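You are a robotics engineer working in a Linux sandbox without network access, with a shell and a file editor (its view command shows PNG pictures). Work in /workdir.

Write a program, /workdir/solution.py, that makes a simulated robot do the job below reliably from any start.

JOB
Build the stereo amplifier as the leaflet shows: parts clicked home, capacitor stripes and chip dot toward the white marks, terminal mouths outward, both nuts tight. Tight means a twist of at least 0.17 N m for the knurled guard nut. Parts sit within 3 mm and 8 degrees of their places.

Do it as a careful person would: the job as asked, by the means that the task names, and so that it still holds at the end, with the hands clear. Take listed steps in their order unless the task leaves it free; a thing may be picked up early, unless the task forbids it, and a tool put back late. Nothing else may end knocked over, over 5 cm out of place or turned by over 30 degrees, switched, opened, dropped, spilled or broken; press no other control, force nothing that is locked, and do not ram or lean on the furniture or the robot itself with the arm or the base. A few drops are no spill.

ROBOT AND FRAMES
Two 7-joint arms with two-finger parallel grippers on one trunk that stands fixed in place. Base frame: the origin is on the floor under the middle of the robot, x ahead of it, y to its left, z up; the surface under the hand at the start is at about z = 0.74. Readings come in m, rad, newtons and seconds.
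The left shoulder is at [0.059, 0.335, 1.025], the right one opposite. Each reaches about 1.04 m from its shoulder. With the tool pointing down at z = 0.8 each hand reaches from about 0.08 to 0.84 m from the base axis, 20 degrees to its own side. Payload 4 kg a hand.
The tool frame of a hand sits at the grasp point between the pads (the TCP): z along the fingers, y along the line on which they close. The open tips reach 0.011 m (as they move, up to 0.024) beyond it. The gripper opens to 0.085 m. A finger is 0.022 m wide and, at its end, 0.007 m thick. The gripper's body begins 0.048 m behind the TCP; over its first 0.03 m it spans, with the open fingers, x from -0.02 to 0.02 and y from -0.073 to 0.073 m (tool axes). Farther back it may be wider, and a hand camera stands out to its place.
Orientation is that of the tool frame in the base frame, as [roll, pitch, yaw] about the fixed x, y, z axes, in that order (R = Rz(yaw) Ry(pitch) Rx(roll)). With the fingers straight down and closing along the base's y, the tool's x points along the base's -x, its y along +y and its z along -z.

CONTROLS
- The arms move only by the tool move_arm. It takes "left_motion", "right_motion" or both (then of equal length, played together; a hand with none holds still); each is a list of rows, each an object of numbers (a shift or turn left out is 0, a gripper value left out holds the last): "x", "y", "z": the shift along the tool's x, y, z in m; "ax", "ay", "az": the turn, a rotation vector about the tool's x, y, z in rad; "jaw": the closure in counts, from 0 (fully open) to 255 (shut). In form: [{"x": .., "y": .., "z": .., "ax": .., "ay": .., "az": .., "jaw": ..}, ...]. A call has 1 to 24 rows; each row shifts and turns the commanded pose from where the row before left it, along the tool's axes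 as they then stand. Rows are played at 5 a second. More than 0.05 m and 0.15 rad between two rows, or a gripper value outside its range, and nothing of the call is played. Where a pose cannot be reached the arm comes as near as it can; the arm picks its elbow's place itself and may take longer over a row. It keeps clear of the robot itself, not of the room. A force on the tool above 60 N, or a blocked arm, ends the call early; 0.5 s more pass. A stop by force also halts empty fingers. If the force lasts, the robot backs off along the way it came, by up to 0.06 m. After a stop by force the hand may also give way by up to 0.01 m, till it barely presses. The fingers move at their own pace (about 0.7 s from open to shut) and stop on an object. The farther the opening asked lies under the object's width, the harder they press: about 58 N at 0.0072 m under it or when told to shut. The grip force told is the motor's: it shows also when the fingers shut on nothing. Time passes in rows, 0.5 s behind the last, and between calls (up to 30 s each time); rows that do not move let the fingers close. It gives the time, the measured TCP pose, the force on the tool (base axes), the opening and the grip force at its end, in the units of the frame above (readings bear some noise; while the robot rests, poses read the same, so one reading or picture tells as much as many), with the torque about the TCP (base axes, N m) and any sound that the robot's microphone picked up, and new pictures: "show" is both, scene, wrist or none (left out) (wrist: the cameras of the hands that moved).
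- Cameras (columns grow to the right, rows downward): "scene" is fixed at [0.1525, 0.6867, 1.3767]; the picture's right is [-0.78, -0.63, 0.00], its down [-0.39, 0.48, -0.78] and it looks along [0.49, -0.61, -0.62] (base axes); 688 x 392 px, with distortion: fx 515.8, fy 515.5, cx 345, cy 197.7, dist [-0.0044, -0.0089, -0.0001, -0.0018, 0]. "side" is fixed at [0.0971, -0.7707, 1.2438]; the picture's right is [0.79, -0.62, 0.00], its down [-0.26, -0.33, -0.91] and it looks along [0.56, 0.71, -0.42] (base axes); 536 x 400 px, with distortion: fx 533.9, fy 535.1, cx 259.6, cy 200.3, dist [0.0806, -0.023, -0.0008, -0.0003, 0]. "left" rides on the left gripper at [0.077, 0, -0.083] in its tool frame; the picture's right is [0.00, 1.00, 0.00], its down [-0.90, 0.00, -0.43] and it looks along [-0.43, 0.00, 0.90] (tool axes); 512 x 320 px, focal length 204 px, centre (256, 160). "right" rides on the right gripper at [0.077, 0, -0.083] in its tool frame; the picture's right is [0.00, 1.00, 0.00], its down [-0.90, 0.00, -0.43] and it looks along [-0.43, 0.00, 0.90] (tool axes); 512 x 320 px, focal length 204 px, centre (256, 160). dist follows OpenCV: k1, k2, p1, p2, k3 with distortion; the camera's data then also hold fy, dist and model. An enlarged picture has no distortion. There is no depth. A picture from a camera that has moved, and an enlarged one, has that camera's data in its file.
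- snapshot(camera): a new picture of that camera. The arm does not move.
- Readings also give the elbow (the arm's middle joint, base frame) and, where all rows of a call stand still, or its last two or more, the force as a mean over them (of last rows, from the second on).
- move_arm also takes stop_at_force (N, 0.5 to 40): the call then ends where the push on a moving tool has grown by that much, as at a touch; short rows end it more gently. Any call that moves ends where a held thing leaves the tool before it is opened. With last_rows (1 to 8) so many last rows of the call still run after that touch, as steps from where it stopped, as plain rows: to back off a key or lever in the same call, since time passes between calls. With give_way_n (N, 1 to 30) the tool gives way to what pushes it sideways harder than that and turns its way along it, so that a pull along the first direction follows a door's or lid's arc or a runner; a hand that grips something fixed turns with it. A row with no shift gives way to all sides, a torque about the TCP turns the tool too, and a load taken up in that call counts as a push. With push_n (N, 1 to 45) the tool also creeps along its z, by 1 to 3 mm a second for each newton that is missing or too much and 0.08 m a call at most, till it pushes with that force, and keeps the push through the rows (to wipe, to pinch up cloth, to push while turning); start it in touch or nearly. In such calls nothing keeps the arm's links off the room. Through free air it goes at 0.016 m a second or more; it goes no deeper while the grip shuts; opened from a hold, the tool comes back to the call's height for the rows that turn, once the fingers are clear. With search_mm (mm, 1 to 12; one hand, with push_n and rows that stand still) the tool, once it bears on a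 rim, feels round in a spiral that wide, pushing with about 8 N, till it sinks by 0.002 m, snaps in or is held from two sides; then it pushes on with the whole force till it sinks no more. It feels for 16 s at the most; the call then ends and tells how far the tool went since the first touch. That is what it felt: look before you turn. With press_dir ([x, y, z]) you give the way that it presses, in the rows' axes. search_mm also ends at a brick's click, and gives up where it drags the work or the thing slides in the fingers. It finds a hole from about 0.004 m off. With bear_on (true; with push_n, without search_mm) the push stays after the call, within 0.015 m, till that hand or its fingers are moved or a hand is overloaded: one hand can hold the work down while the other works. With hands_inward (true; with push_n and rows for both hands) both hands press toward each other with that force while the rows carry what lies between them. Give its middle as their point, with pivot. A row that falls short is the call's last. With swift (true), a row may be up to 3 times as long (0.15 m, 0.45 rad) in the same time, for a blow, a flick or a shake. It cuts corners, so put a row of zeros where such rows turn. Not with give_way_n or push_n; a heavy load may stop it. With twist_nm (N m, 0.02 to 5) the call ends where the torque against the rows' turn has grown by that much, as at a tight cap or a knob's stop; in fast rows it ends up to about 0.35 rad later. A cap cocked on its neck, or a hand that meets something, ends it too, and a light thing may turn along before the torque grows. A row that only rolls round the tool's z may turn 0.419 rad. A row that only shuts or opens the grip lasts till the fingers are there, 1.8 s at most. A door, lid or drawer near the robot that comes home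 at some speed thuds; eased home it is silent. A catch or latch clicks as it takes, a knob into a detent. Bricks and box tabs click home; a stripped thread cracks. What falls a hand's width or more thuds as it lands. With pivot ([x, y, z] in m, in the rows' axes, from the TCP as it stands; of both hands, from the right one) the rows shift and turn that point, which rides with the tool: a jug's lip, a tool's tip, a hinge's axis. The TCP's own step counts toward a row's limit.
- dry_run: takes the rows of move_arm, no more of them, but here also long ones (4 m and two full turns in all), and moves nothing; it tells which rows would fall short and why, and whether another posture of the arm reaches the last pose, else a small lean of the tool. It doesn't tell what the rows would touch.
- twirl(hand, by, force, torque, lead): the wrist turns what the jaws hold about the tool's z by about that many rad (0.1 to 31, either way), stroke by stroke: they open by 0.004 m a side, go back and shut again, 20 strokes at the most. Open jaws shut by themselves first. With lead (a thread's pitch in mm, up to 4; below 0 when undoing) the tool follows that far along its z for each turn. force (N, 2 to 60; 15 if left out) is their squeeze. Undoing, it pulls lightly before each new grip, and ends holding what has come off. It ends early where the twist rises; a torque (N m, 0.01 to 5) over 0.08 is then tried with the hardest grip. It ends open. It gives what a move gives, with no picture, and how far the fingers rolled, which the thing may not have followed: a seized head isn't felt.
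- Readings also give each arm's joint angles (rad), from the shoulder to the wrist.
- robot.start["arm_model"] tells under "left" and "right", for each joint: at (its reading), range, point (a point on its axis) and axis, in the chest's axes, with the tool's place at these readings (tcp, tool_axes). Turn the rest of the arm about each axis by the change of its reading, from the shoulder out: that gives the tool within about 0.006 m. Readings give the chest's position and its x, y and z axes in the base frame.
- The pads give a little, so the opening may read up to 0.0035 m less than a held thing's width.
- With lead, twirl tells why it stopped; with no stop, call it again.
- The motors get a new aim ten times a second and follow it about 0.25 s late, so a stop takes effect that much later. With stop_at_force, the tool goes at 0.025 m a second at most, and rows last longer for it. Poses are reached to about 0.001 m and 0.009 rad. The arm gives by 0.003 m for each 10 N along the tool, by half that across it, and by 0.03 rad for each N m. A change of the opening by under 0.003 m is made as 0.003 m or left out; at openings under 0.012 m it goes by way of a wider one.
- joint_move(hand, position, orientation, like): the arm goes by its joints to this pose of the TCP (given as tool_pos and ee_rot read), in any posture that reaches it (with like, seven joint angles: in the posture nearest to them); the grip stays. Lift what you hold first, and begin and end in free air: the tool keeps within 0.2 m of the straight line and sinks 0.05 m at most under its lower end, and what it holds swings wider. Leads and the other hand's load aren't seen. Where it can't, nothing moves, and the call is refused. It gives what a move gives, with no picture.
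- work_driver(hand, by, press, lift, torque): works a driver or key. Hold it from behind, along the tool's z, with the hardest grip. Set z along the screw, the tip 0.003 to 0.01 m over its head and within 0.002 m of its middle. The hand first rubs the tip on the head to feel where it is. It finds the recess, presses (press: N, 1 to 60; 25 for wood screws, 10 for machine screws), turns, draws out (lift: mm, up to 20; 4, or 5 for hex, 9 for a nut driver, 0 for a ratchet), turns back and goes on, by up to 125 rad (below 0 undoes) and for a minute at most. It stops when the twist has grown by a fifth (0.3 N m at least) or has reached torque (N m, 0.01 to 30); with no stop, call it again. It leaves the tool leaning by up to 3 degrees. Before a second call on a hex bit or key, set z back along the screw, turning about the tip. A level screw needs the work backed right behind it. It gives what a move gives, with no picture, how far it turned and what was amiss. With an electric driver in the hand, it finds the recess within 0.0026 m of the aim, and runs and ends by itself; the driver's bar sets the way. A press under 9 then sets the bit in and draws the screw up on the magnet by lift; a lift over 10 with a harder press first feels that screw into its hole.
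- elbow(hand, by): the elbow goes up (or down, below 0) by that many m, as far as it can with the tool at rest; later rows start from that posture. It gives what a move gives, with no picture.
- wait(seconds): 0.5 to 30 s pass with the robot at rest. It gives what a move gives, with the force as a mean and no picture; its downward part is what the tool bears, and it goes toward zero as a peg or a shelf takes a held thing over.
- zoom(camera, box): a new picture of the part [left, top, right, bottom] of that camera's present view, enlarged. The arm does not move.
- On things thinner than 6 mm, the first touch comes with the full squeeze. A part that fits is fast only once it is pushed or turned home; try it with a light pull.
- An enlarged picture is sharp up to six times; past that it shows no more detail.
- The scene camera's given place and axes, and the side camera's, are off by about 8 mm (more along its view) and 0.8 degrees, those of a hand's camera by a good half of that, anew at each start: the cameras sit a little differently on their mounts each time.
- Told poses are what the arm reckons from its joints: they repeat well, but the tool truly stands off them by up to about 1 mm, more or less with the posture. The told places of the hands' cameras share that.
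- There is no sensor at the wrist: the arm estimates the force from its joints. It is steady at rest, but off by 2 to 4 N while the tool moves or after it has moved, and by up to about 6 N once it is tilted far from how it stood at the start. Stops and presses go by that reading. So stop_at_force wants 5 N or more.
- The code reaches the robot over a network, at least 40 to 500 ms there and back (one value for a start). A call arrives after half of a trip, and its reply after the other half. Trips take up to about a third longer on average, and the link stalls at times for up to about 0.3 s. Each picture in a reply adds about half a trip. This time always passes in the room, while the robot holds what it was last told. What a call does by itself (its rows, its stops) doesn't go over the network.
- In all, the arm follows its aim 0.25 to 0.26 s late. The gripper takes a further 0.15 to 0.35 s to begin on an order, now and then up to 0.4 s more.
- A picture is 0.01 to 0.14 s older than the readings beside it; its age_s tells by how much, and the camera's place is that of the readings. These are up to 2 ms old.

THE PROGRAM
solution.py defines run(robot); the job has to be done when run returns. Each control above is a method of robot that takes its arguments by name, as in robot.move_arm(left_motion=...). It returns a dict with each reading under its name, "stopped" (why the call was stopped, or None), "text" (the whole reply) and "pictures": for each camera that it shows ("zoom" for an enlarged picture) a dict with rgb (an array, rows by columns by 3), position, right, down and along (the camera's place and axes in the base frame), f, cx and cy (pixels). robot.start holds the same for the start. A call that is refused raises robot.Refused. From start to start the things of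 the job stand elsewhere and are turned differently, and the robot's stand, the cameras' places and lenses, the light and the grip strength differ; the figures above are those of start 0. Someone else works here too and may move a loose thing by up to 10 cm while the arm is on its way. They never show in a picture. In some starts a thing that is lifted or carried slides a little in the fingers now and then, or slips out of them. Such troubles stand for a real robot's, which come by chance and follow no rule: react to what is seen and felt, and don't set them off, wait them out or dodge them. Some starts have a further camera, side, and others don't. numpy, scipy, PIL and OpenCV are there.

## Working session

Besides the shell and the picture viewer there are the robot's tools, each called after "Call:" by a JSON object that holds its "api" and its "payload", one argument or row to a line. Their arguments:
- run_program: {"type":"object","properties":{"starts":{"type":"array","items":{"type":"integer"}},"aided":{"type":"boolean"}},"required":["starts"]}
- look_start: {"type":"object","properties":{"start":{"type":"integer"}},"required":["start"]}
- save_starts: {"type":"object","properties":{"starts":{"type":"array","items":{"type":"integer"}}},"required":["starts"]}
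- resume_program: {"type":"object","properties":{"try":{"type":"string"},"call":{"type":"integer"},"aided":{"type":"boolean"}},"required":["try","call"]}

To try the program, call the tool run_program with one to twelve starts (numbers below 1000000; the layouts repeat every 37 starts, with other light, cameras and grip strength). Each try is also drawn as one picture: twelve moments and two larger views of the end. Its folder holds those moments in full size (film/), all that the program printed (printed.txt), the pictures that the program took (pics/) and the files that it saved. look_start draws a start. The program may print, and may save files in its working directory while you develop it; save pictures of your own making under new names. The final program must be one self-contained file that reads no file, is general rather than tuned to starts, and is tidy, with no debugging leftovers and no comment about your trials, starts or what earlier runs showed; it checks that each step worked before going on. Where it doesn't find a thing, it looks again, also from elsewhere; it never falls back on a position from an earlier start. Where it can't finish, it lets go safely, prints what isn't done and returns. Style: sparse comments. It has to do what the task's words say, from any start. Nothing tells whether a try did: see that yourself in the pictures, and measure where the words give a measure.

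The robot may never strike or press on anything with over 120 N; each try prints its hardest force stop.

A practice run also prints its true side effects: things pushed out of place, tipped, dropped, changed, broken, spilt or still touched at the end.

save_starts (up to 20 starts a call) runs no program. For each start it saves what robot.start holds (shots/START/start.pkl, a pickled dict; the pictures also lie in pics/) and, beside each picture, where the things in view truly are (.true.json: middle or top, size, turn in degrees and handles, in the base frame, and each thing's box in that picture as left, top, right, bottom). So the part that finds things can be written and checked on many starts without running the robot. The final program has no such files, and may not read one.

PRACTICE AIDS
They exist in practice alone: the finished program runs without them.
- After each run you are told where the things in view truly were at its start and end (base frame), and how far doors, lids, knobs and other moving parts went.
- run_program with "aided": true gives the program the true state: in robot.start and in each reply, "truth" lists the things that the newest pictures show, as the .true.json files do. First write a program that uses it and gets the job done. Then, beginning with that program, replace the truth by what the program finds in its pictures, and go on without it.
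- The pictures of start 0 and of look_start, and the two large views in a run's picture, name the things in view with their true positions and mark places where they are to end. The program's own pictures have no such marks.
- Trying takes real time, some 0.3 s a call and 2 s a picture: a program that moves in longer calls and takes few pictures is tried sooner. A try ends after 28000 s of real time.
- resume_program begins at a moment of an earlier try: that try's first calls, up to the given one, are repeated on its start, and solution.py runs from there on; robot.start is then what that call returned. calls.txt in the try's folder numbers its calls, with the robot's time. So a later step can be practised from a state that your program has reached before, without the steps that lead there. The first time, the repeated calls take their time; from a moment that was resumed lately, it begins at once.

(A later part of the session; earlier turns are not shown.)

```bash
cd /workdir; cat src/e_*.py src/f_*.py
```

```text
# ---------------------------------------------------------------- the arms

class Trouble(Exception):
    """A step didn't work out; the caller looks again and tries anew."""


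class OutOfReach(Trouble):
    pass


class Gone(Trouble):
    """A part isn't where it was."""


def snapped(reply):
    return bool(re.search(r"heard:.*(snap|click)", reply["text"]))


def lean_and_yaw(R):
    lean = turn_onto(-EZ, R[:, 2])
    flat = lean.T @ R @ DOWN
    return turn_vector(lean), np.arctan2(flat[1, 0], flat[0, 0])


def wrapped(a):
    return (a + np.pi) % (2 * np.pi) - np.pi


def between(A, B, share, yaw_change):
    (lean0, yaw0), (lean1, _) = lean_and_yaw(A[:3, :3]), lean_and_yaw(B[:3, :3])
    R = turn(lean0 + (lean1 - lean0) * share) @ spin(yaw0 + yaw_change * share) @ DOWN
    return frame(R, A[:3, 3] + (B[:3, 3] - A[:3, 3]) * share)


def line(A, B, yaw_change=None, pace=1.0):
    """Poses from A to B, near enough to each other to be played as rows."""
    (lean0, yaw0), (lean1, yaw1) = lean_and_yaw(A[:3, :3]), lean_and_yaw(B[:3, :3])
    change = wrapped(yaw1 - yaw0) if yaw_change is None else yaw_change
    turning = abs(change) + np.linalg.norm(lean1 - lean0)
    count = int(max(np.linalg.norm(B[:3, 3] - A[:3, 3]) / 0.04, turning / 0.14) / pace) + 1
    return [between(A, B, share, change) for share in np.arange(1, count + 1) / count]


class Arm:
    """One arm, with its poses in the frame on which both arms agree."""
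    UPPER, FORE, WRIST, SWIVEL = 0.421, 0.314, 0.3095, 0.45

    def __init__(self, robot, hand):
        self.robot, self.hand = robot, hand
        self.side = 1 if hand == "left" else -1
        start = robot.start
        self.shoulder = np.array(start["chest position"]) + np.array(start["arm_model"][hand]["point"][1])
        self.agreed, self.mount = np.eye(4), np.eye(4)
        self.note(start)
        self.aim = self.tool
        self.camera = inverse(self.tool) @ View(start["pictures"][hand]).told
        lens = start["pictures"][hand]
        self.f, self.centre = lens["f"], np.array([lens["cx"], lens["cy"]])
        self.size = np.array(lens["rgb"].shape[1::-1])
        self.asked = WIDE

    def note(self, reply):
        hand = self.hand
        self.reply = reply
        told = frame(Rotation.from_euler("xyz", reply[hand + "_ee_rot"]).as_matrix(), reply[hand + "_tool_pos"])
        self.tool = self.agreed @ told
        self.opening = reply[hand + "_gripper_width"]
        self.joints = np.array(reply[hand + "_joint angles"])
        self.elbow = np.array(reply[hand + "_elbow"])
        self.force = np.array(reply.get(hand + "_mean force", reply[hand + "_force"]))
        return reply

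    def agree(self, correction):
        self.agreed, self.shoulder = correction @ self.agreed, apply(correction, self.shoulder)
        self.tool, self.aim = correction @ self.tool, correction @ self.aim

    def elbow_circle(self, wrist):
        span = wrist - self.shoulder
        distance = np.linalg.norm(span, axis=-1)
        u = span / distance[..., None]
        up = unit(EZ - u * u[..., 2:])
        cos = np.clip((self.UPPER ** 2 + distance ** 2 - self.FORE ** 2) / (2 * self.UPPER * distance), -1, 1)
        return distance, u * cos[..., None], up, self.side * np.cross(up, u), np.sqrt(1 - cos ** 2)[..., None]

    def swivel(self):
        _, _, up, out, _ = self.elbow_circle(self.tool[:3, 3] - self.WRIST * self.tool[:3, 2])
        upper = apply(self.agreed, self.elbow) - self.shoulder
        return np.arctan2(upper @ out, upper @ up)

    def posture(self, T, swivel=SWIVEL):
        """Stretch, wrist bend, wrist roll and forearm heading for tool poses, from a plain model of the arm."""
        y, z = T[..., :3, 1], T[..., :3, 2]
        wrist = T[..., :3, 3] - self.WRIST * z
        distance, forward, up, out, sin = self.elbow_circle(wrist)
        fore = unit(wrist - self.shoulder - self.UPPER * (forward + sin * (np.cos(swivel) * up + np.sin(swivel) * out)))
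        hinge = unit(np.cross(fore, z))
        roll = wrapped(np.pi + self.side * np.arctan2((np.cross(hinge, y) * z).sum(-1), (hinge * y).sum(-1)))
        return distance, np.arccos(np.clip((fore * z).sum(-1), -1, 1)), roll

    def strain(self, T):
        """0 for a pose that is easy to take, 1 and more for one that is likely out of reach."""
        distance, bend, roll = self.posture(T)
        wrist = T[..., :3, 3] - self.WRIST * T[..., :3, 2]
        return np.max([0 * distance, (distance - 0.67) / 0.058, (0.40 - distance) / 0.08, (bend - 1.7) / 0.27,
                       (0.5 - bend) / 0.25, (np.abs(roll) - 2.5) / 0.42, (0.2 - wrist[..., 0] + self.shoulder[0]) / 0.08,
                       np.minimum(wrist[..., 2] - SHELF + 0.02, wrist[..., 0] + 0.08) / 0.02], 0)

    def rows(self, poses, start=None):
        rows, before = [], self.aim if start is None else start
        for pose in poses:
            rows.append(dict(zip(("x", "y", "z", "ax", "ay", "az"), map(float, gap(before, pose)))))
            before = pose
        return rows

    def reaches(self, poses):
        """Whether the arm can follow the poses from where it is."""
        poses = poses[::-1][::len(poses) // 24 + 1][::-1]
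        try:
            text = self.robot.dry_run(**{self.hand + "_motion": self.rows(poses)})["text"]
            if "fall short" in text: log('SHORT', self.hand, len(poses), self.strain(np.array(poses)).max(), self.swivel(), text[:260])
            return "fall short" not in text
        except self.robot.Refused:
            return False

    def play(self, poses, opening=None, **options):
        """Follows the poses; gives the last reply, early if a call was stopped."""
        for first in range(0, len(poses), 24):
            part = poses[first:first + 24]
            rows = self.rows(part)
            if opening is not None and first == 0:
                self.asked = float(np.clip(opening, SHUT, WIDE))
                rows[0]["jaw"] = int(round(np.interp(self.asked, [0, 0.0088, 0.0285, 0.0525, 0.085], [255, 230, 170, 100, 0])))
            reply = self.note(self.robot.move_arm(**{self.hand + "_motion": rows}, **options))
            self.aim = part[-1]
            if reply["stopped"] or "out of reach" in reply["text"]:
                self.aim = self.tool
                break
        if "left the tool" in (reply["stopped"] or ""):
            raise Gone("the part slipped out")
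        return reply

    def follow(self, poses, opening=None):
        reply = self.play(poses, opening)
        if reply["stopped"] or np.linalg.norm(self.tool[:3, 3] - poses[-1][:3, 3]) > 0.01:
            log('FOLLOW', gap(poses[-1], self.tool) * 1e3, self.force, extra(reply))
            self.give_way()
            raise Trouble(f"the {self.hand} hand didn't get where it should: {reply['stopped']}")

    def give_way(self):
        """Yields till the hand presses on nothing, so that it is told to be where it is."""
        if np.linalg.norm(self.force) > 9:
            self.play([self.aim] * 8, give_way_n=6)
        self.aim = self.tool

    def rise(self, height):
        self.follow(line(self.aim, lifted(self.aim, height), pace=0.6))
        self.aim = self.tool

    def feel_down(self, goal, force=6):
        """Goes slowly to the goal; tells whether it touched something on the way."""
        return bool(self.play(line(self.aim, goal, pace=0.1), stop_at_force=force)["stopped"])

    def push(self, force, **options):
        """Pushes straight down; tells whether something snapped in. The arm's give would skew a plain push outward."""
        way = self.tool[:3, :3].T @ unit(0.25 * unit((self.shoulder - self.tool[:3, 3]) * [1, 1, 0]) - EZ)
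        reply = self.play([self.aim] * 6, push_n=force, press_dir=way.tolist(), **options)
        log('  push', force, options, self.tool[:3, 3] * 1e3, 'F', self.force, extra(reply))
        return snapped(reply)

    def ease_off(self):
        self.push(2)
        self.aim = self.tool

    def routes(self, goal, relief, opening, load):
        """Ways to the goal: up, across at a level that clears everything, and down."""
        start = self.aim
        change = wrapped(lean_and_yaw(goal[:3, :3])[1] - lean_and_yaw(start[:3, :3])[1])
        winding = self.side * (self.joints[6] - self.posture(goal)[2])
        changes = sorted((change, change - np.copysign(2 * np.pi, change)), key=lambda c: abs(c - winding))
        middle = (start[:3, 3] + goal[:3, 3]) / 2
        easy = self.shoulder + [0.45, -0.1 * self.side, 0]
        for change, pull in itertools.product(changes, (0, 0.5, 1)):
            for level in min(start[2, 3], goal[2, 3]) + np.array([0, 15, 30, 50, 75, 100, 135, 175, 220]) * MM:
                first, last = (lifted(T, max(level - T[2, 3], 0)) for T in (start, goal))
                half = between(first, last, 0.5, change)
                half[:2, 3] += pull * (easy - middle)[:2]
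                half[:3, :3] = turn(-pull * lean_and_yaw(half[:3, :3])[0]) @ half[:3, :3]
                across = np.array([first, *line(first, half, change / 2, 0.35), *line(half, last, change / 2, 0.35)])
                if relief.passes(across, opening, load).all():
                    up = line(start, first) + [first] if level > start[2, 3] else []
                    down = [last] + line(last, goal) if level > goal[2, 3] else []
                    yield up + line(first, half, change / 2) + line(half, last, change / 2) + down
                    break

    def route(self, goal, relief, load=NOTHING, opening=None):
        for limit in (0.9, self.SWIVEL):
            self.tuck_elbow(limit)
            for route in self.routes(goal, relief, max(self.opening, opening or 0), load):
                if self.reaches(route):
                    return route
        raise OutOfReach(f"the {self.hand} hand finds no way")

    def travel(self, goal, relief, load=NOTHING, opening=None):
        """Goes to the goal through free air."""
        self.follow(self.route(goal, relief, load, opening), opening)

    def tuck_elbow(self, limit):
        swivel = self.swivel()
        if swivel > limit:
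            _, _, up, _, sin = self.elbow_circle(self.tool[:3, 3] - self.WRIST * self.tool[:3, 2])
            by = self.UPPER * sin[0] * up[2] * (np.cos(self.SWIVEL) - np.cos(swivel))
            if by > 0.01:
                self.note(self.robot.elbow(hand=self.hand, by=float(by)))

    def settle(self, goal, tolerance=0.25 * MM):
        """Goes to a pose nearby and takes up what the joints' friction leaves over."""
        self.follow(line(self.aim, goal) + [goal])
        for _ in range(3):
            miss = gap(self.tool, goal)
            if np.linalg.norm(miss[:3]) + 0.04 * np.linalg.norm(miss[3:]) < tolerance:
                break
            self.follow([nudged(self.aim, 0.8 * miss)] * 2)

    def grip(self, opening):
        return self.play([self.aim], opening)

    def rest(self, seconds=0.5):
        return self.note(self.robot.wait(seconds=seconds))

    def photo(self, point=None, width=None):
        """An enlarged picture, about `width` wide at the point; the whole picture without one."""
        if point is None:
            picture = self.robot.snapshot(camera=self.hand)["pictures"][self.hand]
        else:
            local = apply(inverse(self.tool @ self.camera @ self.mount), point)
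            wide = int(np.clip(self.f * width / local[2], 88, self.size[0])) // 8 * 8
            box = np.array([wide, wide * self.size[1] // self.size[0]])
            corner = np.clip(self.centre + self.f * local[:2] / local[2] - box / 2, 0, self.size - box).astype(int)
            picture = self.robot.zoom(camera=self.hand, box=[*map(int, corner), *map(int, corner + box)])["pictures"]["zoom"]
        view = View(picture, self.hand, self.opening)
        view.told = self.agreed @ view.told
        return self.placed(view)

    def placed(self, view):
        view.pose = view.told @ self.mount
        view.tool = view.told @ inverse(self.camera)
        view.screens = [(hand_screen(view.opening), view.tool)]
        return view


# ---------------------------------------------------------------- finding the board and the loose things

def outlines_of(mask):
    return cv2.findContours(mask, cv2.RETR_EXTERNAL, cv2.CHAIN_APPROX_NONE)[0]


def blue_patch(view, level):
    """The pose and the sides' lengths of the largest blue patch in the view."""
    r, g, b = np.moveaxis(cv2.GaussianBlur(view.rgb, (0, 0), 1) + 4.0, 2, 0)
    mask = ((b > 1.35 * r) & (b > 1.17 * g)).astype(np.uint8)
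    mask = cv2.morphologyEx(mask, cv2.MORPH_OPEN, disc(1))
    outlines = outlines_of(mask)
    if not outlines:
        return None, np.zeros(2)
    mask = cv2.drawContours(0 * mask, [max(outlines, key=cv2.contourArea)], 0, 1, -1)
    pixels = np.argwhere(cv2.morphologyEx(mask, cv2.MORPH_OPEN, disc(np.sqrt(mask.sum()) / 25)))[:, ::-1]
    if len(pixels) < 10:
        return None, np.zeros(2)
    (x, y), sides, degrees = cv2.minAreaRect(view.onto_level(pixels, level)[:, :2].astype(np.float32))
    degrees += 90 * (sides[0] > sides[1])
    return frame(spin(((degrees + 90) % 180 - 90) * DEG), [x, y, level]), np.sort(sides)


def fit_board(view, guess):
    fits = []
    for shift in ((0, 0, 0), (3, 0, 0), (-3, 0, 0), (0, 3, 0), (0, -3, 0), (0, 0, 5), (0, 0, -5)):
        start = shifted(guess, np.array(shift) * MM)
        rough = fit([view], BOARD_RIM, start, (6, 4, 2.5), (start, stiffness(5 * MM, 0.01)))
        fits.append(fit([view], BOARD, rough.pose, (2.5, 1.5, 1, 0.6)))
        if fits[-1].support > 0.7:
            break
    return max(fits, key=lambda f: f.support)


def fit_fingers(view, camera):
    """Where the camera sees its own hand."""
    pads, view.screens = pad_shape(view.opening), []
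    starts = [view.tool @ frame(p=camera[:3, :3] @ shift * MM)
              for shift in itertools.product((-8, -4, 0, 4, 8), (-8, -4, 0, 4, 8), (-10, 0, 10))]
    best = max((fit([view], pads, T, (3, 2, 1), (T, stiffness(1, 0.002))) for T in starts), key=lambda f: f.support)
    return fit([view], pads, best.pose, (1, 0.6, 0.5), (best.pose, stiffness(1, 0.004)))


def solve_mount(sightings, finger_view, fingers, mount):
    """The camera's true place on its hand, and the board's pose, that explain all sightings."""
    def misses(x):
        X, board = nudged(mount, x[:6]), nudged(sightings[0][1].pose, x[6:])
        rows = [gap(board, view.told @ X @ inverse(view.pose) @ seen.pose) / np.repeat([0.5 * MM, 0.002], 3)
                for view, seen in sightings]
        hand = finger_view.told @ X @ inverse(finger_view.pose) @ fingers.pose
        rows.append(gap(finger_view.tool, hand) / np.repeat([0.15 * MM, 0.01], 3))
        return np.concatenate(rows + [board[:2, 2] / 0.002])

    solved = least_squares(misses, np.zeros(12), x_scale=1e-3, loss="soft_l1")
    return nudged(mount, solved.x[:6]), nudged(sightings[0][1].pose, solved.x[6:]), solved.fun


def fit_leaflet(views):
    starts = [frame(p=[x, y, TABLE + 0.002]) for x in (0.198, 0.21) for y in np.arange(0.001, 0.1, 0.015)]
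    fits = [fit(views, LEAFLET, T, (10, 6, 4, 3), (T, stiffness([0.01, 0.01, 1e-4], [1e-4, 0.001, 0.01]))) for T in starts]
    return max(fits, key=lambda f: f.support)


Patch = namedtuple("Patch", "pixels width length cut tint")


def odd_patches(view, known):
    """What in the view is neither bare table, bare mat nor known."""
    scale = view.scale(view.onto_level(view.size / 2, TABLE)) * MM
    pixels = np.stack(np.meshgrid(*map(np.arange, view.size)), -1)
    ground = view.onto_level(pixels, MAT)
    searched = (ground[..., 0] < WALL - 0.03) & (ground[..., 0] > -0.34) & (np.abs(ground[..., 1] - 0.04) < 0.72)
    for shape, pose in [*known, *view.screens]:
        searched &= ~view.silhouette(shape, pose, 4.5 * scale)
    beyond = (np.abs(ground - MAT_SHAPE.middle) - MAT_SHAPE.high + MAT_SHAPE.middle)[..., :2]
    inner, outer = beyond.max(2) < -0.007, ~view.silhouette(MAT_SHAPE, HERE, 5.5 * scale)
    image = cv2.GaussianBlur(view.rgb.astype(np.float32), (0, 0), 0.8 * scale) + 3
    light = image.mean(2)
    tint = np.log(image / light[..., None])
    sharp = light - cv2.GaussianBlur(light, (0, 0), 1.8 * scale)
    slopes = np.stack([cv2.Sobel(sharp, -1, dx, 1 - dx, scale=scale / 8) for dx in (1, 0)], -1)
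    along_rim = unit(view.project(ground + np.eye(3)[beyond.argmin(2)] * MM) - pixels)
    slope = np.linalg.norm(slopes, axis=2)
    slope = np.where(inner | outer, slope, np.abs((slopes * along_rim).sum(2)) - 0.25 * cv2.dilate(slope, disc(3)))
    stain = np.zeros_like(light)
    for region in (searched & inner, searched & outer):
        if region.any():
            stain[region] = np.linalg.norm(tint[region] - np.median(tint[region], 0), axis=1)
    odd = searched & ((stain > 0.12 + 5 / light) | (slope > 0.006 * light + 3 * np.median(slope)))
    odd = cv2.morphologyEx(odd.astype(np.uint8), cv2.MORPH_CLOSE, disc(5 * scale))
    border = cv2.erode(searched.astype(np.uint8), disc(2), borderValue=0) == 0
    patches = []
    outlines = list(outlines_of(odd))
    sprawling = [outline for outline in outlines if max(cv2.minAreaRect(outline)[1]) > 80 * scale]
    lumps = cv2.morphologyEx(cv2.drawContours(0 * odd, sprawling, -1, 1, -1), cv2.MORPH_OPEN, disc(5 * scale))
    for outline in outlines + [lump for lump in outlines_of(lumps) if max(cv2.minAreaRect(lump)[1]) < 80 * scale]:
        width, length = np.sort(cv2.minAreaRect(outline)[1]) / scale
        if width > 9:
            mask = cv2.drawContours(0 * odd, [cv2.convexHull(outline) if length < 80 else outline], 0, 1, -1) > 0
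            patches.append(Patch(pixels[mask], width, length, border[mask].any(), np.median(stain[mask])))
    return patches
```

```bash
cd /workdir; cat src/g_*.py src/h_*.py
```

```text
# ---------------------------------------------------------------- telling the parts and their poses

SIGHTS = directions(300)


@functools.lru_cache(None)
def sketch(shape, sight):
    """A few of the edge points seen from one of the SIGHTS, about the middle, each with a point next to it."""
    index, _ = shape.visible_edges(shape.middle + 0.2 * SIGHTS[sight])
    index = index[np.linspace(0, len(index) - 1, 64).astype(int)]
    return np.stack([shape.edge[index], shape.edge[index] + shape.tangent[index] * MM]) - shape.middle


def tints(colours):
    colours = np.log(colours + 6.0)
    return colours[:, ::2] - colours[:, 1:2]


class Scan:
    """A view's edges by direction at a pixel a millimetre, to slide shapes over."""
    REACH, RIM = 27, 40
    GROUND = np.array([(x, y) for x in range(-20, 21) for y in range(-20, 21) if x * x + y * y < 450]) * MM

    def __init__(self, view, spot):
        self.view, self.spot = view, np.r_[spot[:2], MAT + 0.005]
        self.origin, self.scale = view.project(self.spot), view.scale(self.spot) * MM
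        strength, direction = view.ridges
        steps = np.arange(-self.REACH - self.RIM, self.REACH + self.RIM + 1) * self.scale
        pixels = self.origin + np.stack(np.meshgrid(steps, steps), -1)
        maps = []
        for k in range(8):
            along = strength * np.maximum(np.cos(2 * direction - k * np.pi / 4), 0) ** 2
            along = cv2.GaussianBlur(cv2.dilate(along, disc(0.9 * self.scale)), (0, 0), 0.5 * self.scale)
            along = sample(np.pad(along[1:-1, 1:-1], 1), pixels)
            maps.append(np.rint(170 * (along - 0.45 * cv2.blur(along, (9, 9))) + 80).astype(np.uint8))
        self.windows = np.lib.stride_tricks.sliding_window_view(np.array(maps), (2 * self.REACH + 1,) * 2, (1, 2))
        middles = np.array([np.insert(spot[:2] + self.GROUND, 2, TABLE + layer * MM, 1) for layer in range(46)])
        cells = np.rint((view.project(middles) - self.origin) / self.scale).clip(-self.REACH, self.REACH) + self.REACH
        self.cells = (cells @ [1, 2 * self.REACH + 1]).astype(int)
        self.tints = tints(sample(cv2.blur(view.rgb, (5, 5)), view.project(middles[[3, 11, 19]])).reshape(-1, 3))

    def likeness(self, shape, R, layers):
        """How well the shape, so turned, matches with its middle over the GROUND, so many mm above the table."""
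        sight = int((SIGHTS @ (R.T @ (self.view.pose[:3, 3] - self.spot))).argmax())
        here, beside = (self.view.project(self.spot + sketch(shape, sight) @ R.T) - self.origin) / self.scale
        way = np.rint(np.arctan2(*(beside - here).T[::-1]) * 8 / np.pi + 4).astype(int) % 8
        x, y = (np.rint(here).clip(-self.RIM, self.RIM).astype(int) + self.RIM).T
        return (self.windows[way, y, x].sum(0, dtype=np.uint16).ravel()[self.cells[layers]] / len(x) - 80) / 170


def sweep(scans, kind, turns, count):
    """The likeliest few poses of a kind that lies on the table or the mat."""
    found = []
    for R in turns:
        layer = int(round(-((kind.shape.hull - kind.shape.middle) @ R[2]).min() / MM))
        layers = layer + np.array([-1, 1, 4, 7, 9])
        likeness = sum(scan.likeness(kind.shape, R, layers) for scan in scans) / len(scans)
        k, cell = np.unravel_index(likeness.argmax(), likeness.shape)
        middle = np.r_[scans[0].spot[:2] + Scan.GROUND[cell], TABLE + layers[k] * MM]
        found.append((likeness[k, cell], frame(R, middle - R @ kind.shape.middle)))
    poses = []
    for likeness, pose in sorted(found, key=lambda f: -f[0])[:40 * count]:
        if len(poses) < count and not any(kind.alike(pose, other, 3 * MM, 25 * DEG) for _, other in poses):
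            poses.append((likeness, pose))
    return poses


def merit(kind, seen, screens):
    """How much speaks for a fit: edges where the part has them, none where it is plain, and its tint."""
    shape = kind.shape
    points, normals, paints = shape.skin
    total, colours = 0.0, []
    for edges, pose in seen.matches:
        view = edges.view
        eye, scale = apply(inverse(pose), view.pose[:3, 3]), view.scale(pose[:3, 3]) * MM
        shown = (unit(eye - points) * normals).sum(1) > 0.2
        shown[shown] = ~shape.hides(points[shown], eye) & view.shows(apply(pose, points[shown]), screens=screens)
        if shown.any() and len(edges.points):
            rims, pixels = view.project(apply(pose, edges.points)), view.project(apply(pose, points[shown]))
            support, printed = edges.support(pose), shape.printed[edges.index]
            contrast = sample(cv2.dilate(view.bold, disc(0.3 * scale)), rims[None])[0]
            total += np.where(printed, 2 * (support * np.sqrt(contrast) - 0.45), support - 0.45).sum()
            apart = np.linalg.norm(pixels[:, None] - rims, axis=2).min(1) > 1.1 * scale
            near, around = (sample(cv2.dilate(view.bold, disc(r * scale)), pixels[None])[0] for r in (0.4, 0.9))
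            own = sample(view.rgb, pixels[None])[0]
            pale = np.clip(own.mean(1) / (np.median(own.mean(1)) + 3) - 1.3, 0, 1)
            evidence = {"plain": 0.08 - near, "rough": around - 0.4, "pale": pale - 0.4, "dark": 0.05 - 0.5 * pale}
            total += 2 * apart @ np.select([paints[shown] == paint for paint in evidence], list(evidence.values()))
            colours += list(own)
    stain = np.linalg.norm(np.median(tints(np.array(colours)), 0) - kind.tint) if colours else 1
    return total - 600 * max(stain - 0.2, 0) * len(seen.matches)


Guess = namedtuple("Guess", "kind pose support merit")


def rated(views, kind, pose, reaches=(2.5, 1.5, 0.8, 0.5), prior=None, screens=()):
    seen = fit(views, kind.shape, pose, reaches, prior, screens, slack=0.3 * MM)
    return Guess(kind, seen.pose, seen.support, merit(kind, seen, screens) / len(views))


def convincing(guess):
    return guess.support > 0.66 and guess.merit > 24


def recognise(views, spot, kinds, tilted=False, screens=()):
    """Guesses at the part near the spot, the best first."""
    scans, starts = [Scan(view, spot) for view in views], []
    for kind in kinds:
        if max((np.linalg.norm(scan.tints - kind.tint, axis=1) < 0.27).sum() for scan in scans) > 60:
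            turns = kind.tilts if tilted else kind.rests
            starts += [(likeness, kind, pose) for likeness, pose in sweep(scans, kind, turns, 12)]
    starts.sort(key=lambda start: -start[0])
    guesses = []
    for likeness, kind, pose in starts:
        own = [guess.support for guess in guesses if guess.kind is kind]
        if len(own) < 1 + 2 * (likeness > starts[0][0] - 0.08) or max(own) > max(0.6, *(g.support - 0.1 for g in guesses)):
            guesses.append(rated(views, kind, pose, screens=screens))
    return sorted(guesses, key=lambda guess: -guess.merit)


def lead(guesses):
    """By how much the best guess beats those that differ from it."""
    best = guesses[0]
    rivals = [g.merit for g in guesses if g.kind is not best.kind or not g.kind.alike(g.pose, best.pose, 4 * MM, 20 * DEG)]
    return best.merit - max(rivals + [0])


def held_loosely(pose, axes, shift, tilt):
    """A prior for fit() whose shifts and tilts are told along other axes, about the part's origin."""
    Q = np.kron(np.eye(2), axes.T @ pose[:3, :3])
    return pose, Q.T @ stiffness(np.array(shift) * MM, np.array(tilt) * DEG) @ Q


# ---------------------------------------------------------------- looking about

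LEANS = [np.eye(3)] + [turn(heading(a * DEG) * lean * DEG) for lean in (14, 28, 42) for a in range(0, 360, 45)]
ATTITUDES = np.array([lean @ spin(yaw * DEG) @ DOWN for lean in LEANS for yaw in range(0, 360, 15)])


class Workshop:
    """Both arms and what they know of the bench, in the board's frame."""

    def __init__(self, robot):
        self.robot = robot
        self.arms = [Arm(robot, hand) for hand in HANDS]
        self.active = None
        self.board, self.leaflet = HERE, frame(p=[0.2, 0.046, TABLE])
        self.bench = bare_bench(self.leaflet)
        self.things = []
        self.clutter = np.zeros(Relief.SIZE, np.uint8)
        self.surveyed = False
        self.overviews = []

    def relief(self, without=(), wary=True):
        relief = Relief(np.maximum(self.bench.heights, 0.09) if wary and not self.surveyed else self.bench.heights)
        for thing in self.things:
            if thing not in without:
                thing.add_to(relief)
        return relief

    def park(self, arm):
        spot = arm.shoulder + [0.27, arm.side * 0.22, -0.02]
        arm.travel(frame(spin(arm.side * 1.2) @ DOWN, spot), self.relief())

    def take_turn(self, arm):
        """One arm works at a time; the other waits aside."""
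        if self.active is not arm:
            self.park(self.arms[arm is self.arms[0]])
            self.active = arm

    def look(self, point, distance, width, dislike, arms=None, sights=(0, 17, 34)):
        """A picture of the point. dislike rates directions from the point to the camera."""
        relief, options = self.relief(), []
        screens = self.relief([t for t in self.things if not t.kind or np.linalg.norm(t.spot - point) < 0.025], wary=False)
        for sight, arm in itertools.product(sights, arms or self.arms):
            back = ATTITUDES @ heading(0, np.pi - sight * DEG)
            poses = frame(ATTITUDES, point + back * distance - ATTITUDES @ CAMERA[:3, 3])
            strain = arm.strain(poses)
            hidden = ~screens.lets_see(point, point + back * distance)
            cost = (dislike(back) + 6 * np.maximum(strain - 0.25, 0) + 1.5 * np.arccos(-ATTITUDES[:, 2, 2].clip(-1, 1))
                    + 0.25 * np.abs(arm.posture(poses)[2] - arm.joints[6]) + 1.5 * (arm is not self.active) + 12 * hidden)
            options += [(cost[k], arm, poses[k]) for k in np.flatnonzero(strain < 0.9)]
        failures = 0
        for _, arm, pose in sorted(options, key=lambda option: option[0]):
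            if relief.passes(pose, WIDE):
                self.take_turn(arm)
                try:
                    arm.travel(pose, relief, opening=WIDE)
                except OutOfReach:
                    failures += 1
                    if failures < 6:
                        continue
                    raise
                arm.rest()
                return arm.photo(point, width)
        raise OutOfReach("no place to look from")

    def find_board(self):
        """Sets both arms' frames roughly on the board."""
        level = 0.74 - TABLE
        for attempt in range(4):
            views = [arm.photo() for arm in self.arms]
            patches = [blue_patch(view, level) for view in views]
            found = [pose for pose, sides in patches if np.abs(sides / MM - BOARD_SIZE).max() < 30]
            if found:
                for arm in self.arms:
                    arm.agree(frame(p=-np.mean(found, 0)[:3, 3]))
                return views
            for arm in self.arms:
                spot = [0.42 + 0.05 * attempt, arm.side * (0.16 + 0.06 * attempt), 1.05]
                arm.follow(line(arm.aim, frame(DOWN, spot)))
        raise Trouble("the board isn't to be seen")

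    def calibrate(self, arm):
        """Finds how the camera sits on the hand, and sets the arm's frame on the board."""
        self.take_turn(arm)
        arm.grip(0.04)
        arm.rest()
        finger_view = arm.photo(apply(arm.tool, [0, 0, 0.003]), 0.095)
        fingers = fit_fingers(finger_view, arm.camera)
        arm.mount = inverse(finger_view.told) @ finger_view.tool @ inverse(fingers.pose) @ finger_view.pose
        sightings = []
        for yaw, x, y in ((0, 0, 35), (0, 0, -35), (90, 0, 0), (180, 0, 0), (45, 0, 0), (135, 0, 0), (20, -20, 0)):
            around = heading(np.pi + arm.side * yaw * DEG, 17 * DEG)
            spot = np.array([x, y, 0]) * MM
            view = self.look(spot, 0.27, 0.42 if 40 < yaw < 140 else 0.36, lambda back: -150 * back @ around, [arm], (17,))
            guess = sightings[-1][1].pose if sightings else blue_patch(view, 0)[0]
            seen = None if guess is None else fit_board(view, guess)
            log('cal', arm.hand, yaw, seen and seen.support); keep(view, f'cal_{arm.hand}_{len(sightings)}')
            if seen and seen.support > 0.6:
                sightings.append((view, seen))
            if len(sightings) == 4:
                arm.mount, board, misses = solve_mount(sightings, finger_view, fingers, arm.mount)
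                log('mount', fingers.support, gap(HERE, arm.mount) / np.repeat([MM, DEG], 3), 'board', gap(HERE, board) / np.repeat([MM, DEG], 3), misses.round(1))
                keep(finger_view, f'fin_{arm.hand}')
                return arm.agree(inverse(board))
        raise Trouble(f"the {arm.hand} camera couldn't be set on the board")

    def get_bearings(self):
        views = self.find_board()
        for arm, view in zip(self.arms, views):
            self.calibrate(arm)
            view.told = arm.agreed @ view.told
            arm.placed(view)
        seen = fit_leaflet(views)
        log('leaflet', seen.support, gap(HERE, seen.pose) / np.repeat([MM, DEG], 3)); pickle.dump((seen.pose, [a.agreed for a in self.arms]), open('frames.pkl', 'wb'))
        if seen.support > 0.5:
            self.leaflet = seen.pose
            self.bench = bare_bench(self.leaflet)

    def known(self):
        parts = [(t.kind.shape, t.pose) for t in self.things if t.kind]
        shadows = [(shape, shifted(pose, EZ * -0.017)) for shape, pose in parts if shape.radius > 0.1]
        return [(FIXTURES, HERE), (BOARD, HERE), (LEAFLET, self.leaflet), *parts, *shadows]

    def survey(self, slant=EZ, near=None):
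        """Looks over the bench from above and notes all that lies about."""
        x, y = np.meshgrid(np.arange(-0.3, 0.35, 0.01), np.arange(-0.52, 0.6, 0.01), indexing="ij")
        cells = np.stack([x, y, 0 * x + MAT + 0.006], -1)
        unseen = np.abs((x - 0.01) / 0.33) ** 2.5 + np.abs((y - 0.03) / 0.53) ** 2.5 < 1
        if near is not None:
            unseen = np.hypot(x - near[0], y - near[1]) < 0.13
        self.surveyed = False
        unseen &= self.relief(wary=False).height(cells, 8) < MAT + MM
        for side in (y < 0, y >= 0)[::1 if self.active is self.arms[1] else -1]:
            while True:
                gain = cv2.GaussianBlur((unseen & side).astype(np.float32), (0, 0), 6, borderType=cv2.BORDER_CONSTANT)
                nearby = np.linalg.norm(cells - self.active.tool[:3, 3], axis=2)
                i, j = np.unravel_index((gain * (unseen & side) / (0.6 + nearby)).argmax(), gain.shape)
                if gain[i, j] < 0.02 or not unseen[i, j]:
                    break
                unseen[max(i - 2, 0):i + 3, max(j - 2, 0):j + 3] = False
                try:
                    view = self.look(cells[i, j], 0.3, 0.44, lambda back: -25 * back @ slant, sights=(14,))
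                except OutOfReach:
                    continue
                log('sv', cells[i, j], float(gain[i, j]), keep(view, 'sv'))
                self.note_patches(view)
                self.overviews.append(view)
                unseen[unseen] = ~view.shows(cells[unseen], 14, self.known())
        self.surveyed = True

    def note_patches(self, view):
        for patch in odd_patches(view, self.known()):
            points = view.onto_level(patch.pixels, MAT + 0.004)
            spot = points.mean(0)
            if patch.width > 65 and patch.tint > 0.3 or patch.cut and abs(spot[1] - 0.04) > 0.485 and patch.length > 60:
                self.note_clutter(points)
            elif patch.length < 120:
                outline = cv2.convexHull(points[:, :2].astype(np.float32))[:, 0]
                thing = Thing(spot, outline, patch.cut + 2 * (patch.width < 19) + angle(view.pose[:3, 3] - spot, EZ))
                twins = [t for t in self.things if not t.kind and np.linalg.norm((t.spot - spot)[:2]) < 0.02]
                if all(thing.doubt < twin.doubt for twin in twins):
                    self.things = [t for t in self.things if t not in twins] + [thing]

    def look_closely(self, point, earlier, width=0.115):
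        """A slanting close view, from another side than the earlier ones."""
        sides = [unit((view.pose[:3, 3] - point)[:2]) for view in earlier]

        def dislike(back):
            alike = sum(3 * np.maximum(unit(back[:, :2]) @ side + 0.4, 0) ** 2 for side in sides)
            return ((np.arccos(back[:, 2]) - 36 * DEG) / (11 * DEG)) ** 2 + alike

        return self.look(point, 0.2, width, dislike)

    def note_clutter(self, points):
        """Large things such as cloths are taken for steep heaps."""
        cells = self.bench.cells(points)
        self.clutter[cells[:, 0], cells[:, 1]] = 1
        self.clutter = cv2.morphologyEx(self.clutter, cv2.MORPH_CLOSE, np.ones((9, 9)))
        depth = cv2.distanceTransform(self.clutter, cv2.DIST_L2, 3) * MM
        heap = np.where(depth > 0, TABLE + np.minimum(0.03 + 2 * depth, 0.115), TABLE)
        self.bench = Relief(np.maximum(self.bench.heights, heap).astype(np.float32))

    def missing(self):
        return [kind for kind in KIT if sum(thing.kind is kind for thing in self.things) < len(kind.places)]

    def screens(self, near, without=None):
        return [(t.kind.shape, t.pose) for t in self.things if t.kind and t is not without and np.linalg.norm(t.spot - near) < 0.13]

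    def guesses(self, views, spot, tilted):
        found = recognise(views, spot, [kind for kind in self.missing() if kind is not PLATE], tilted, self.screens(spot))
        spots = np.array([thing.spot for thing in self.things if thing.kind] + [EZ])
        return [g for g in found if np.linalg.norm(spots - apply(g.pose, g.kind.shape.middle), axis=1).min() > 0.01]

    def examine(self, thing):
        """Looks at a thing from several sides; it stays on the list only if it is a missing part."""
        views, spot = [], thing.spot
        try:
            while len(views) < 4:
                views.append(self.look_closely(spot, views))
                guesses = self.guesses(views, spot, False)
                if len(views) > 1 and not (guesses and convincing(guesses[0])):
                    guesses = sorted(guesses + self.guesses(views, spot, True), key=lambda guess: -guess.merit)
                best = guesses[0] if guesses else Guess(None, None, 0, 0)
                log('exam', spot * 1e3, keep(views[-1], 'close'), best.kind and best.kind.name, best.support, best.merit, guesses and lead(guesses))
                if len(views) > 1 and convincing(best) and lead(guesses) > (15, 10, 4)[len(views) - 2]:
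                    return thing.see(best.kind, best.pose)
                if len(views) > 1 and best.merit < (0, 15, 15)[len(views) - 2]:
                    break
                if convincing(best):
                    spot = apply(best.pose, best.kind.shape.middle)
        except OutOfReach:
            pass
        self.things.remove(thing)

    def examine_all(self):
        """Examines things, the likeliest and nearest first, till no part is missing."""
        done = []
        for second_thought in (False, True):
            while self.missing():
                spots = np.array([thing.spot for thing in self.things if thing.kind] + [EZ])
                todo = [thing for thing in self.things if not thing.kind]
                if not todo:
                    break
                thing = min(todo, key=lambda t: max(t.doubt, 0.9) + 1.5 * np.linalg.norm(t.spot - self.active.tool[:3, 3])
                            + 4 * (np.linalg.norm((spots - t.spot)[:, :2], axis=1).min() < 0.03))
                if any(np.linalg.norm(thing.spot - spot) < 0.008 for spot in done):
                    self.things.remove(thing)
                else:
                    done.append(thing.spot)
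                    self.examine(thing)
            if self.missing() and not second_thought:
                for view in self.overviews:
                    self.note_patches(view)
        self.things, self.overviews = [thing for thing in self.things if thing.kind], []

    def gather(self, near=None):
        """Searches till no part is missing, first near a point if one is given."""
        slants = [EZ, heading(np.pi, 22 * DEG), heading(np.pi / 2, 22 * DEG), heading(-np.pi / 2, 22 * DEG)]
        searches = [(slant, near) for slant in slants[:2] if near is not None] + [(slant, None) for slant in slants]
        for slant, centre in searches:
            log('search', [k.name for k in self.missing()], centre)
            self.survey(slant, centre)
            self.examine_all()
            if not self.missing():
                return
        raise Trouble("not to be found: " + ", ".join(kind.name for kind in self.missing()))

    def find_plate(self):
        """The guard plate comes on rails behind the board."""
        spot = np.array([0.135, 0.046, -0.005])
        for zenith in (10, 20, 0):
            view = self.look(spot, 0.27, 0.4, lambda back: -25 * back @ heading(np.pi, zenith * DEG))
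            starts = [frame(p=spot + np.array([x, y, -2.5]) * MM) for x in (0, -6, 6) for y in (0, -8, 8)]
            best = max((rated([view], PLATE, T, (6, 4, 2, 1, 0.7), (T, stiffness([0.01, 0.01, 0.0003], [0.001, 0.003, 0.1])))
                        for T in starts), key=lambda guess: guess.support)
            log('plate', best.support, best.merit, gap(HERE, best.pose) * 1e3, keep(view, 'plate'))
            if best.support > 0.6:
                return self.things.append(Thing(spot).see(PLATE, best.pose))
        raise Trouble("the guard plate isn't on its rails")
```

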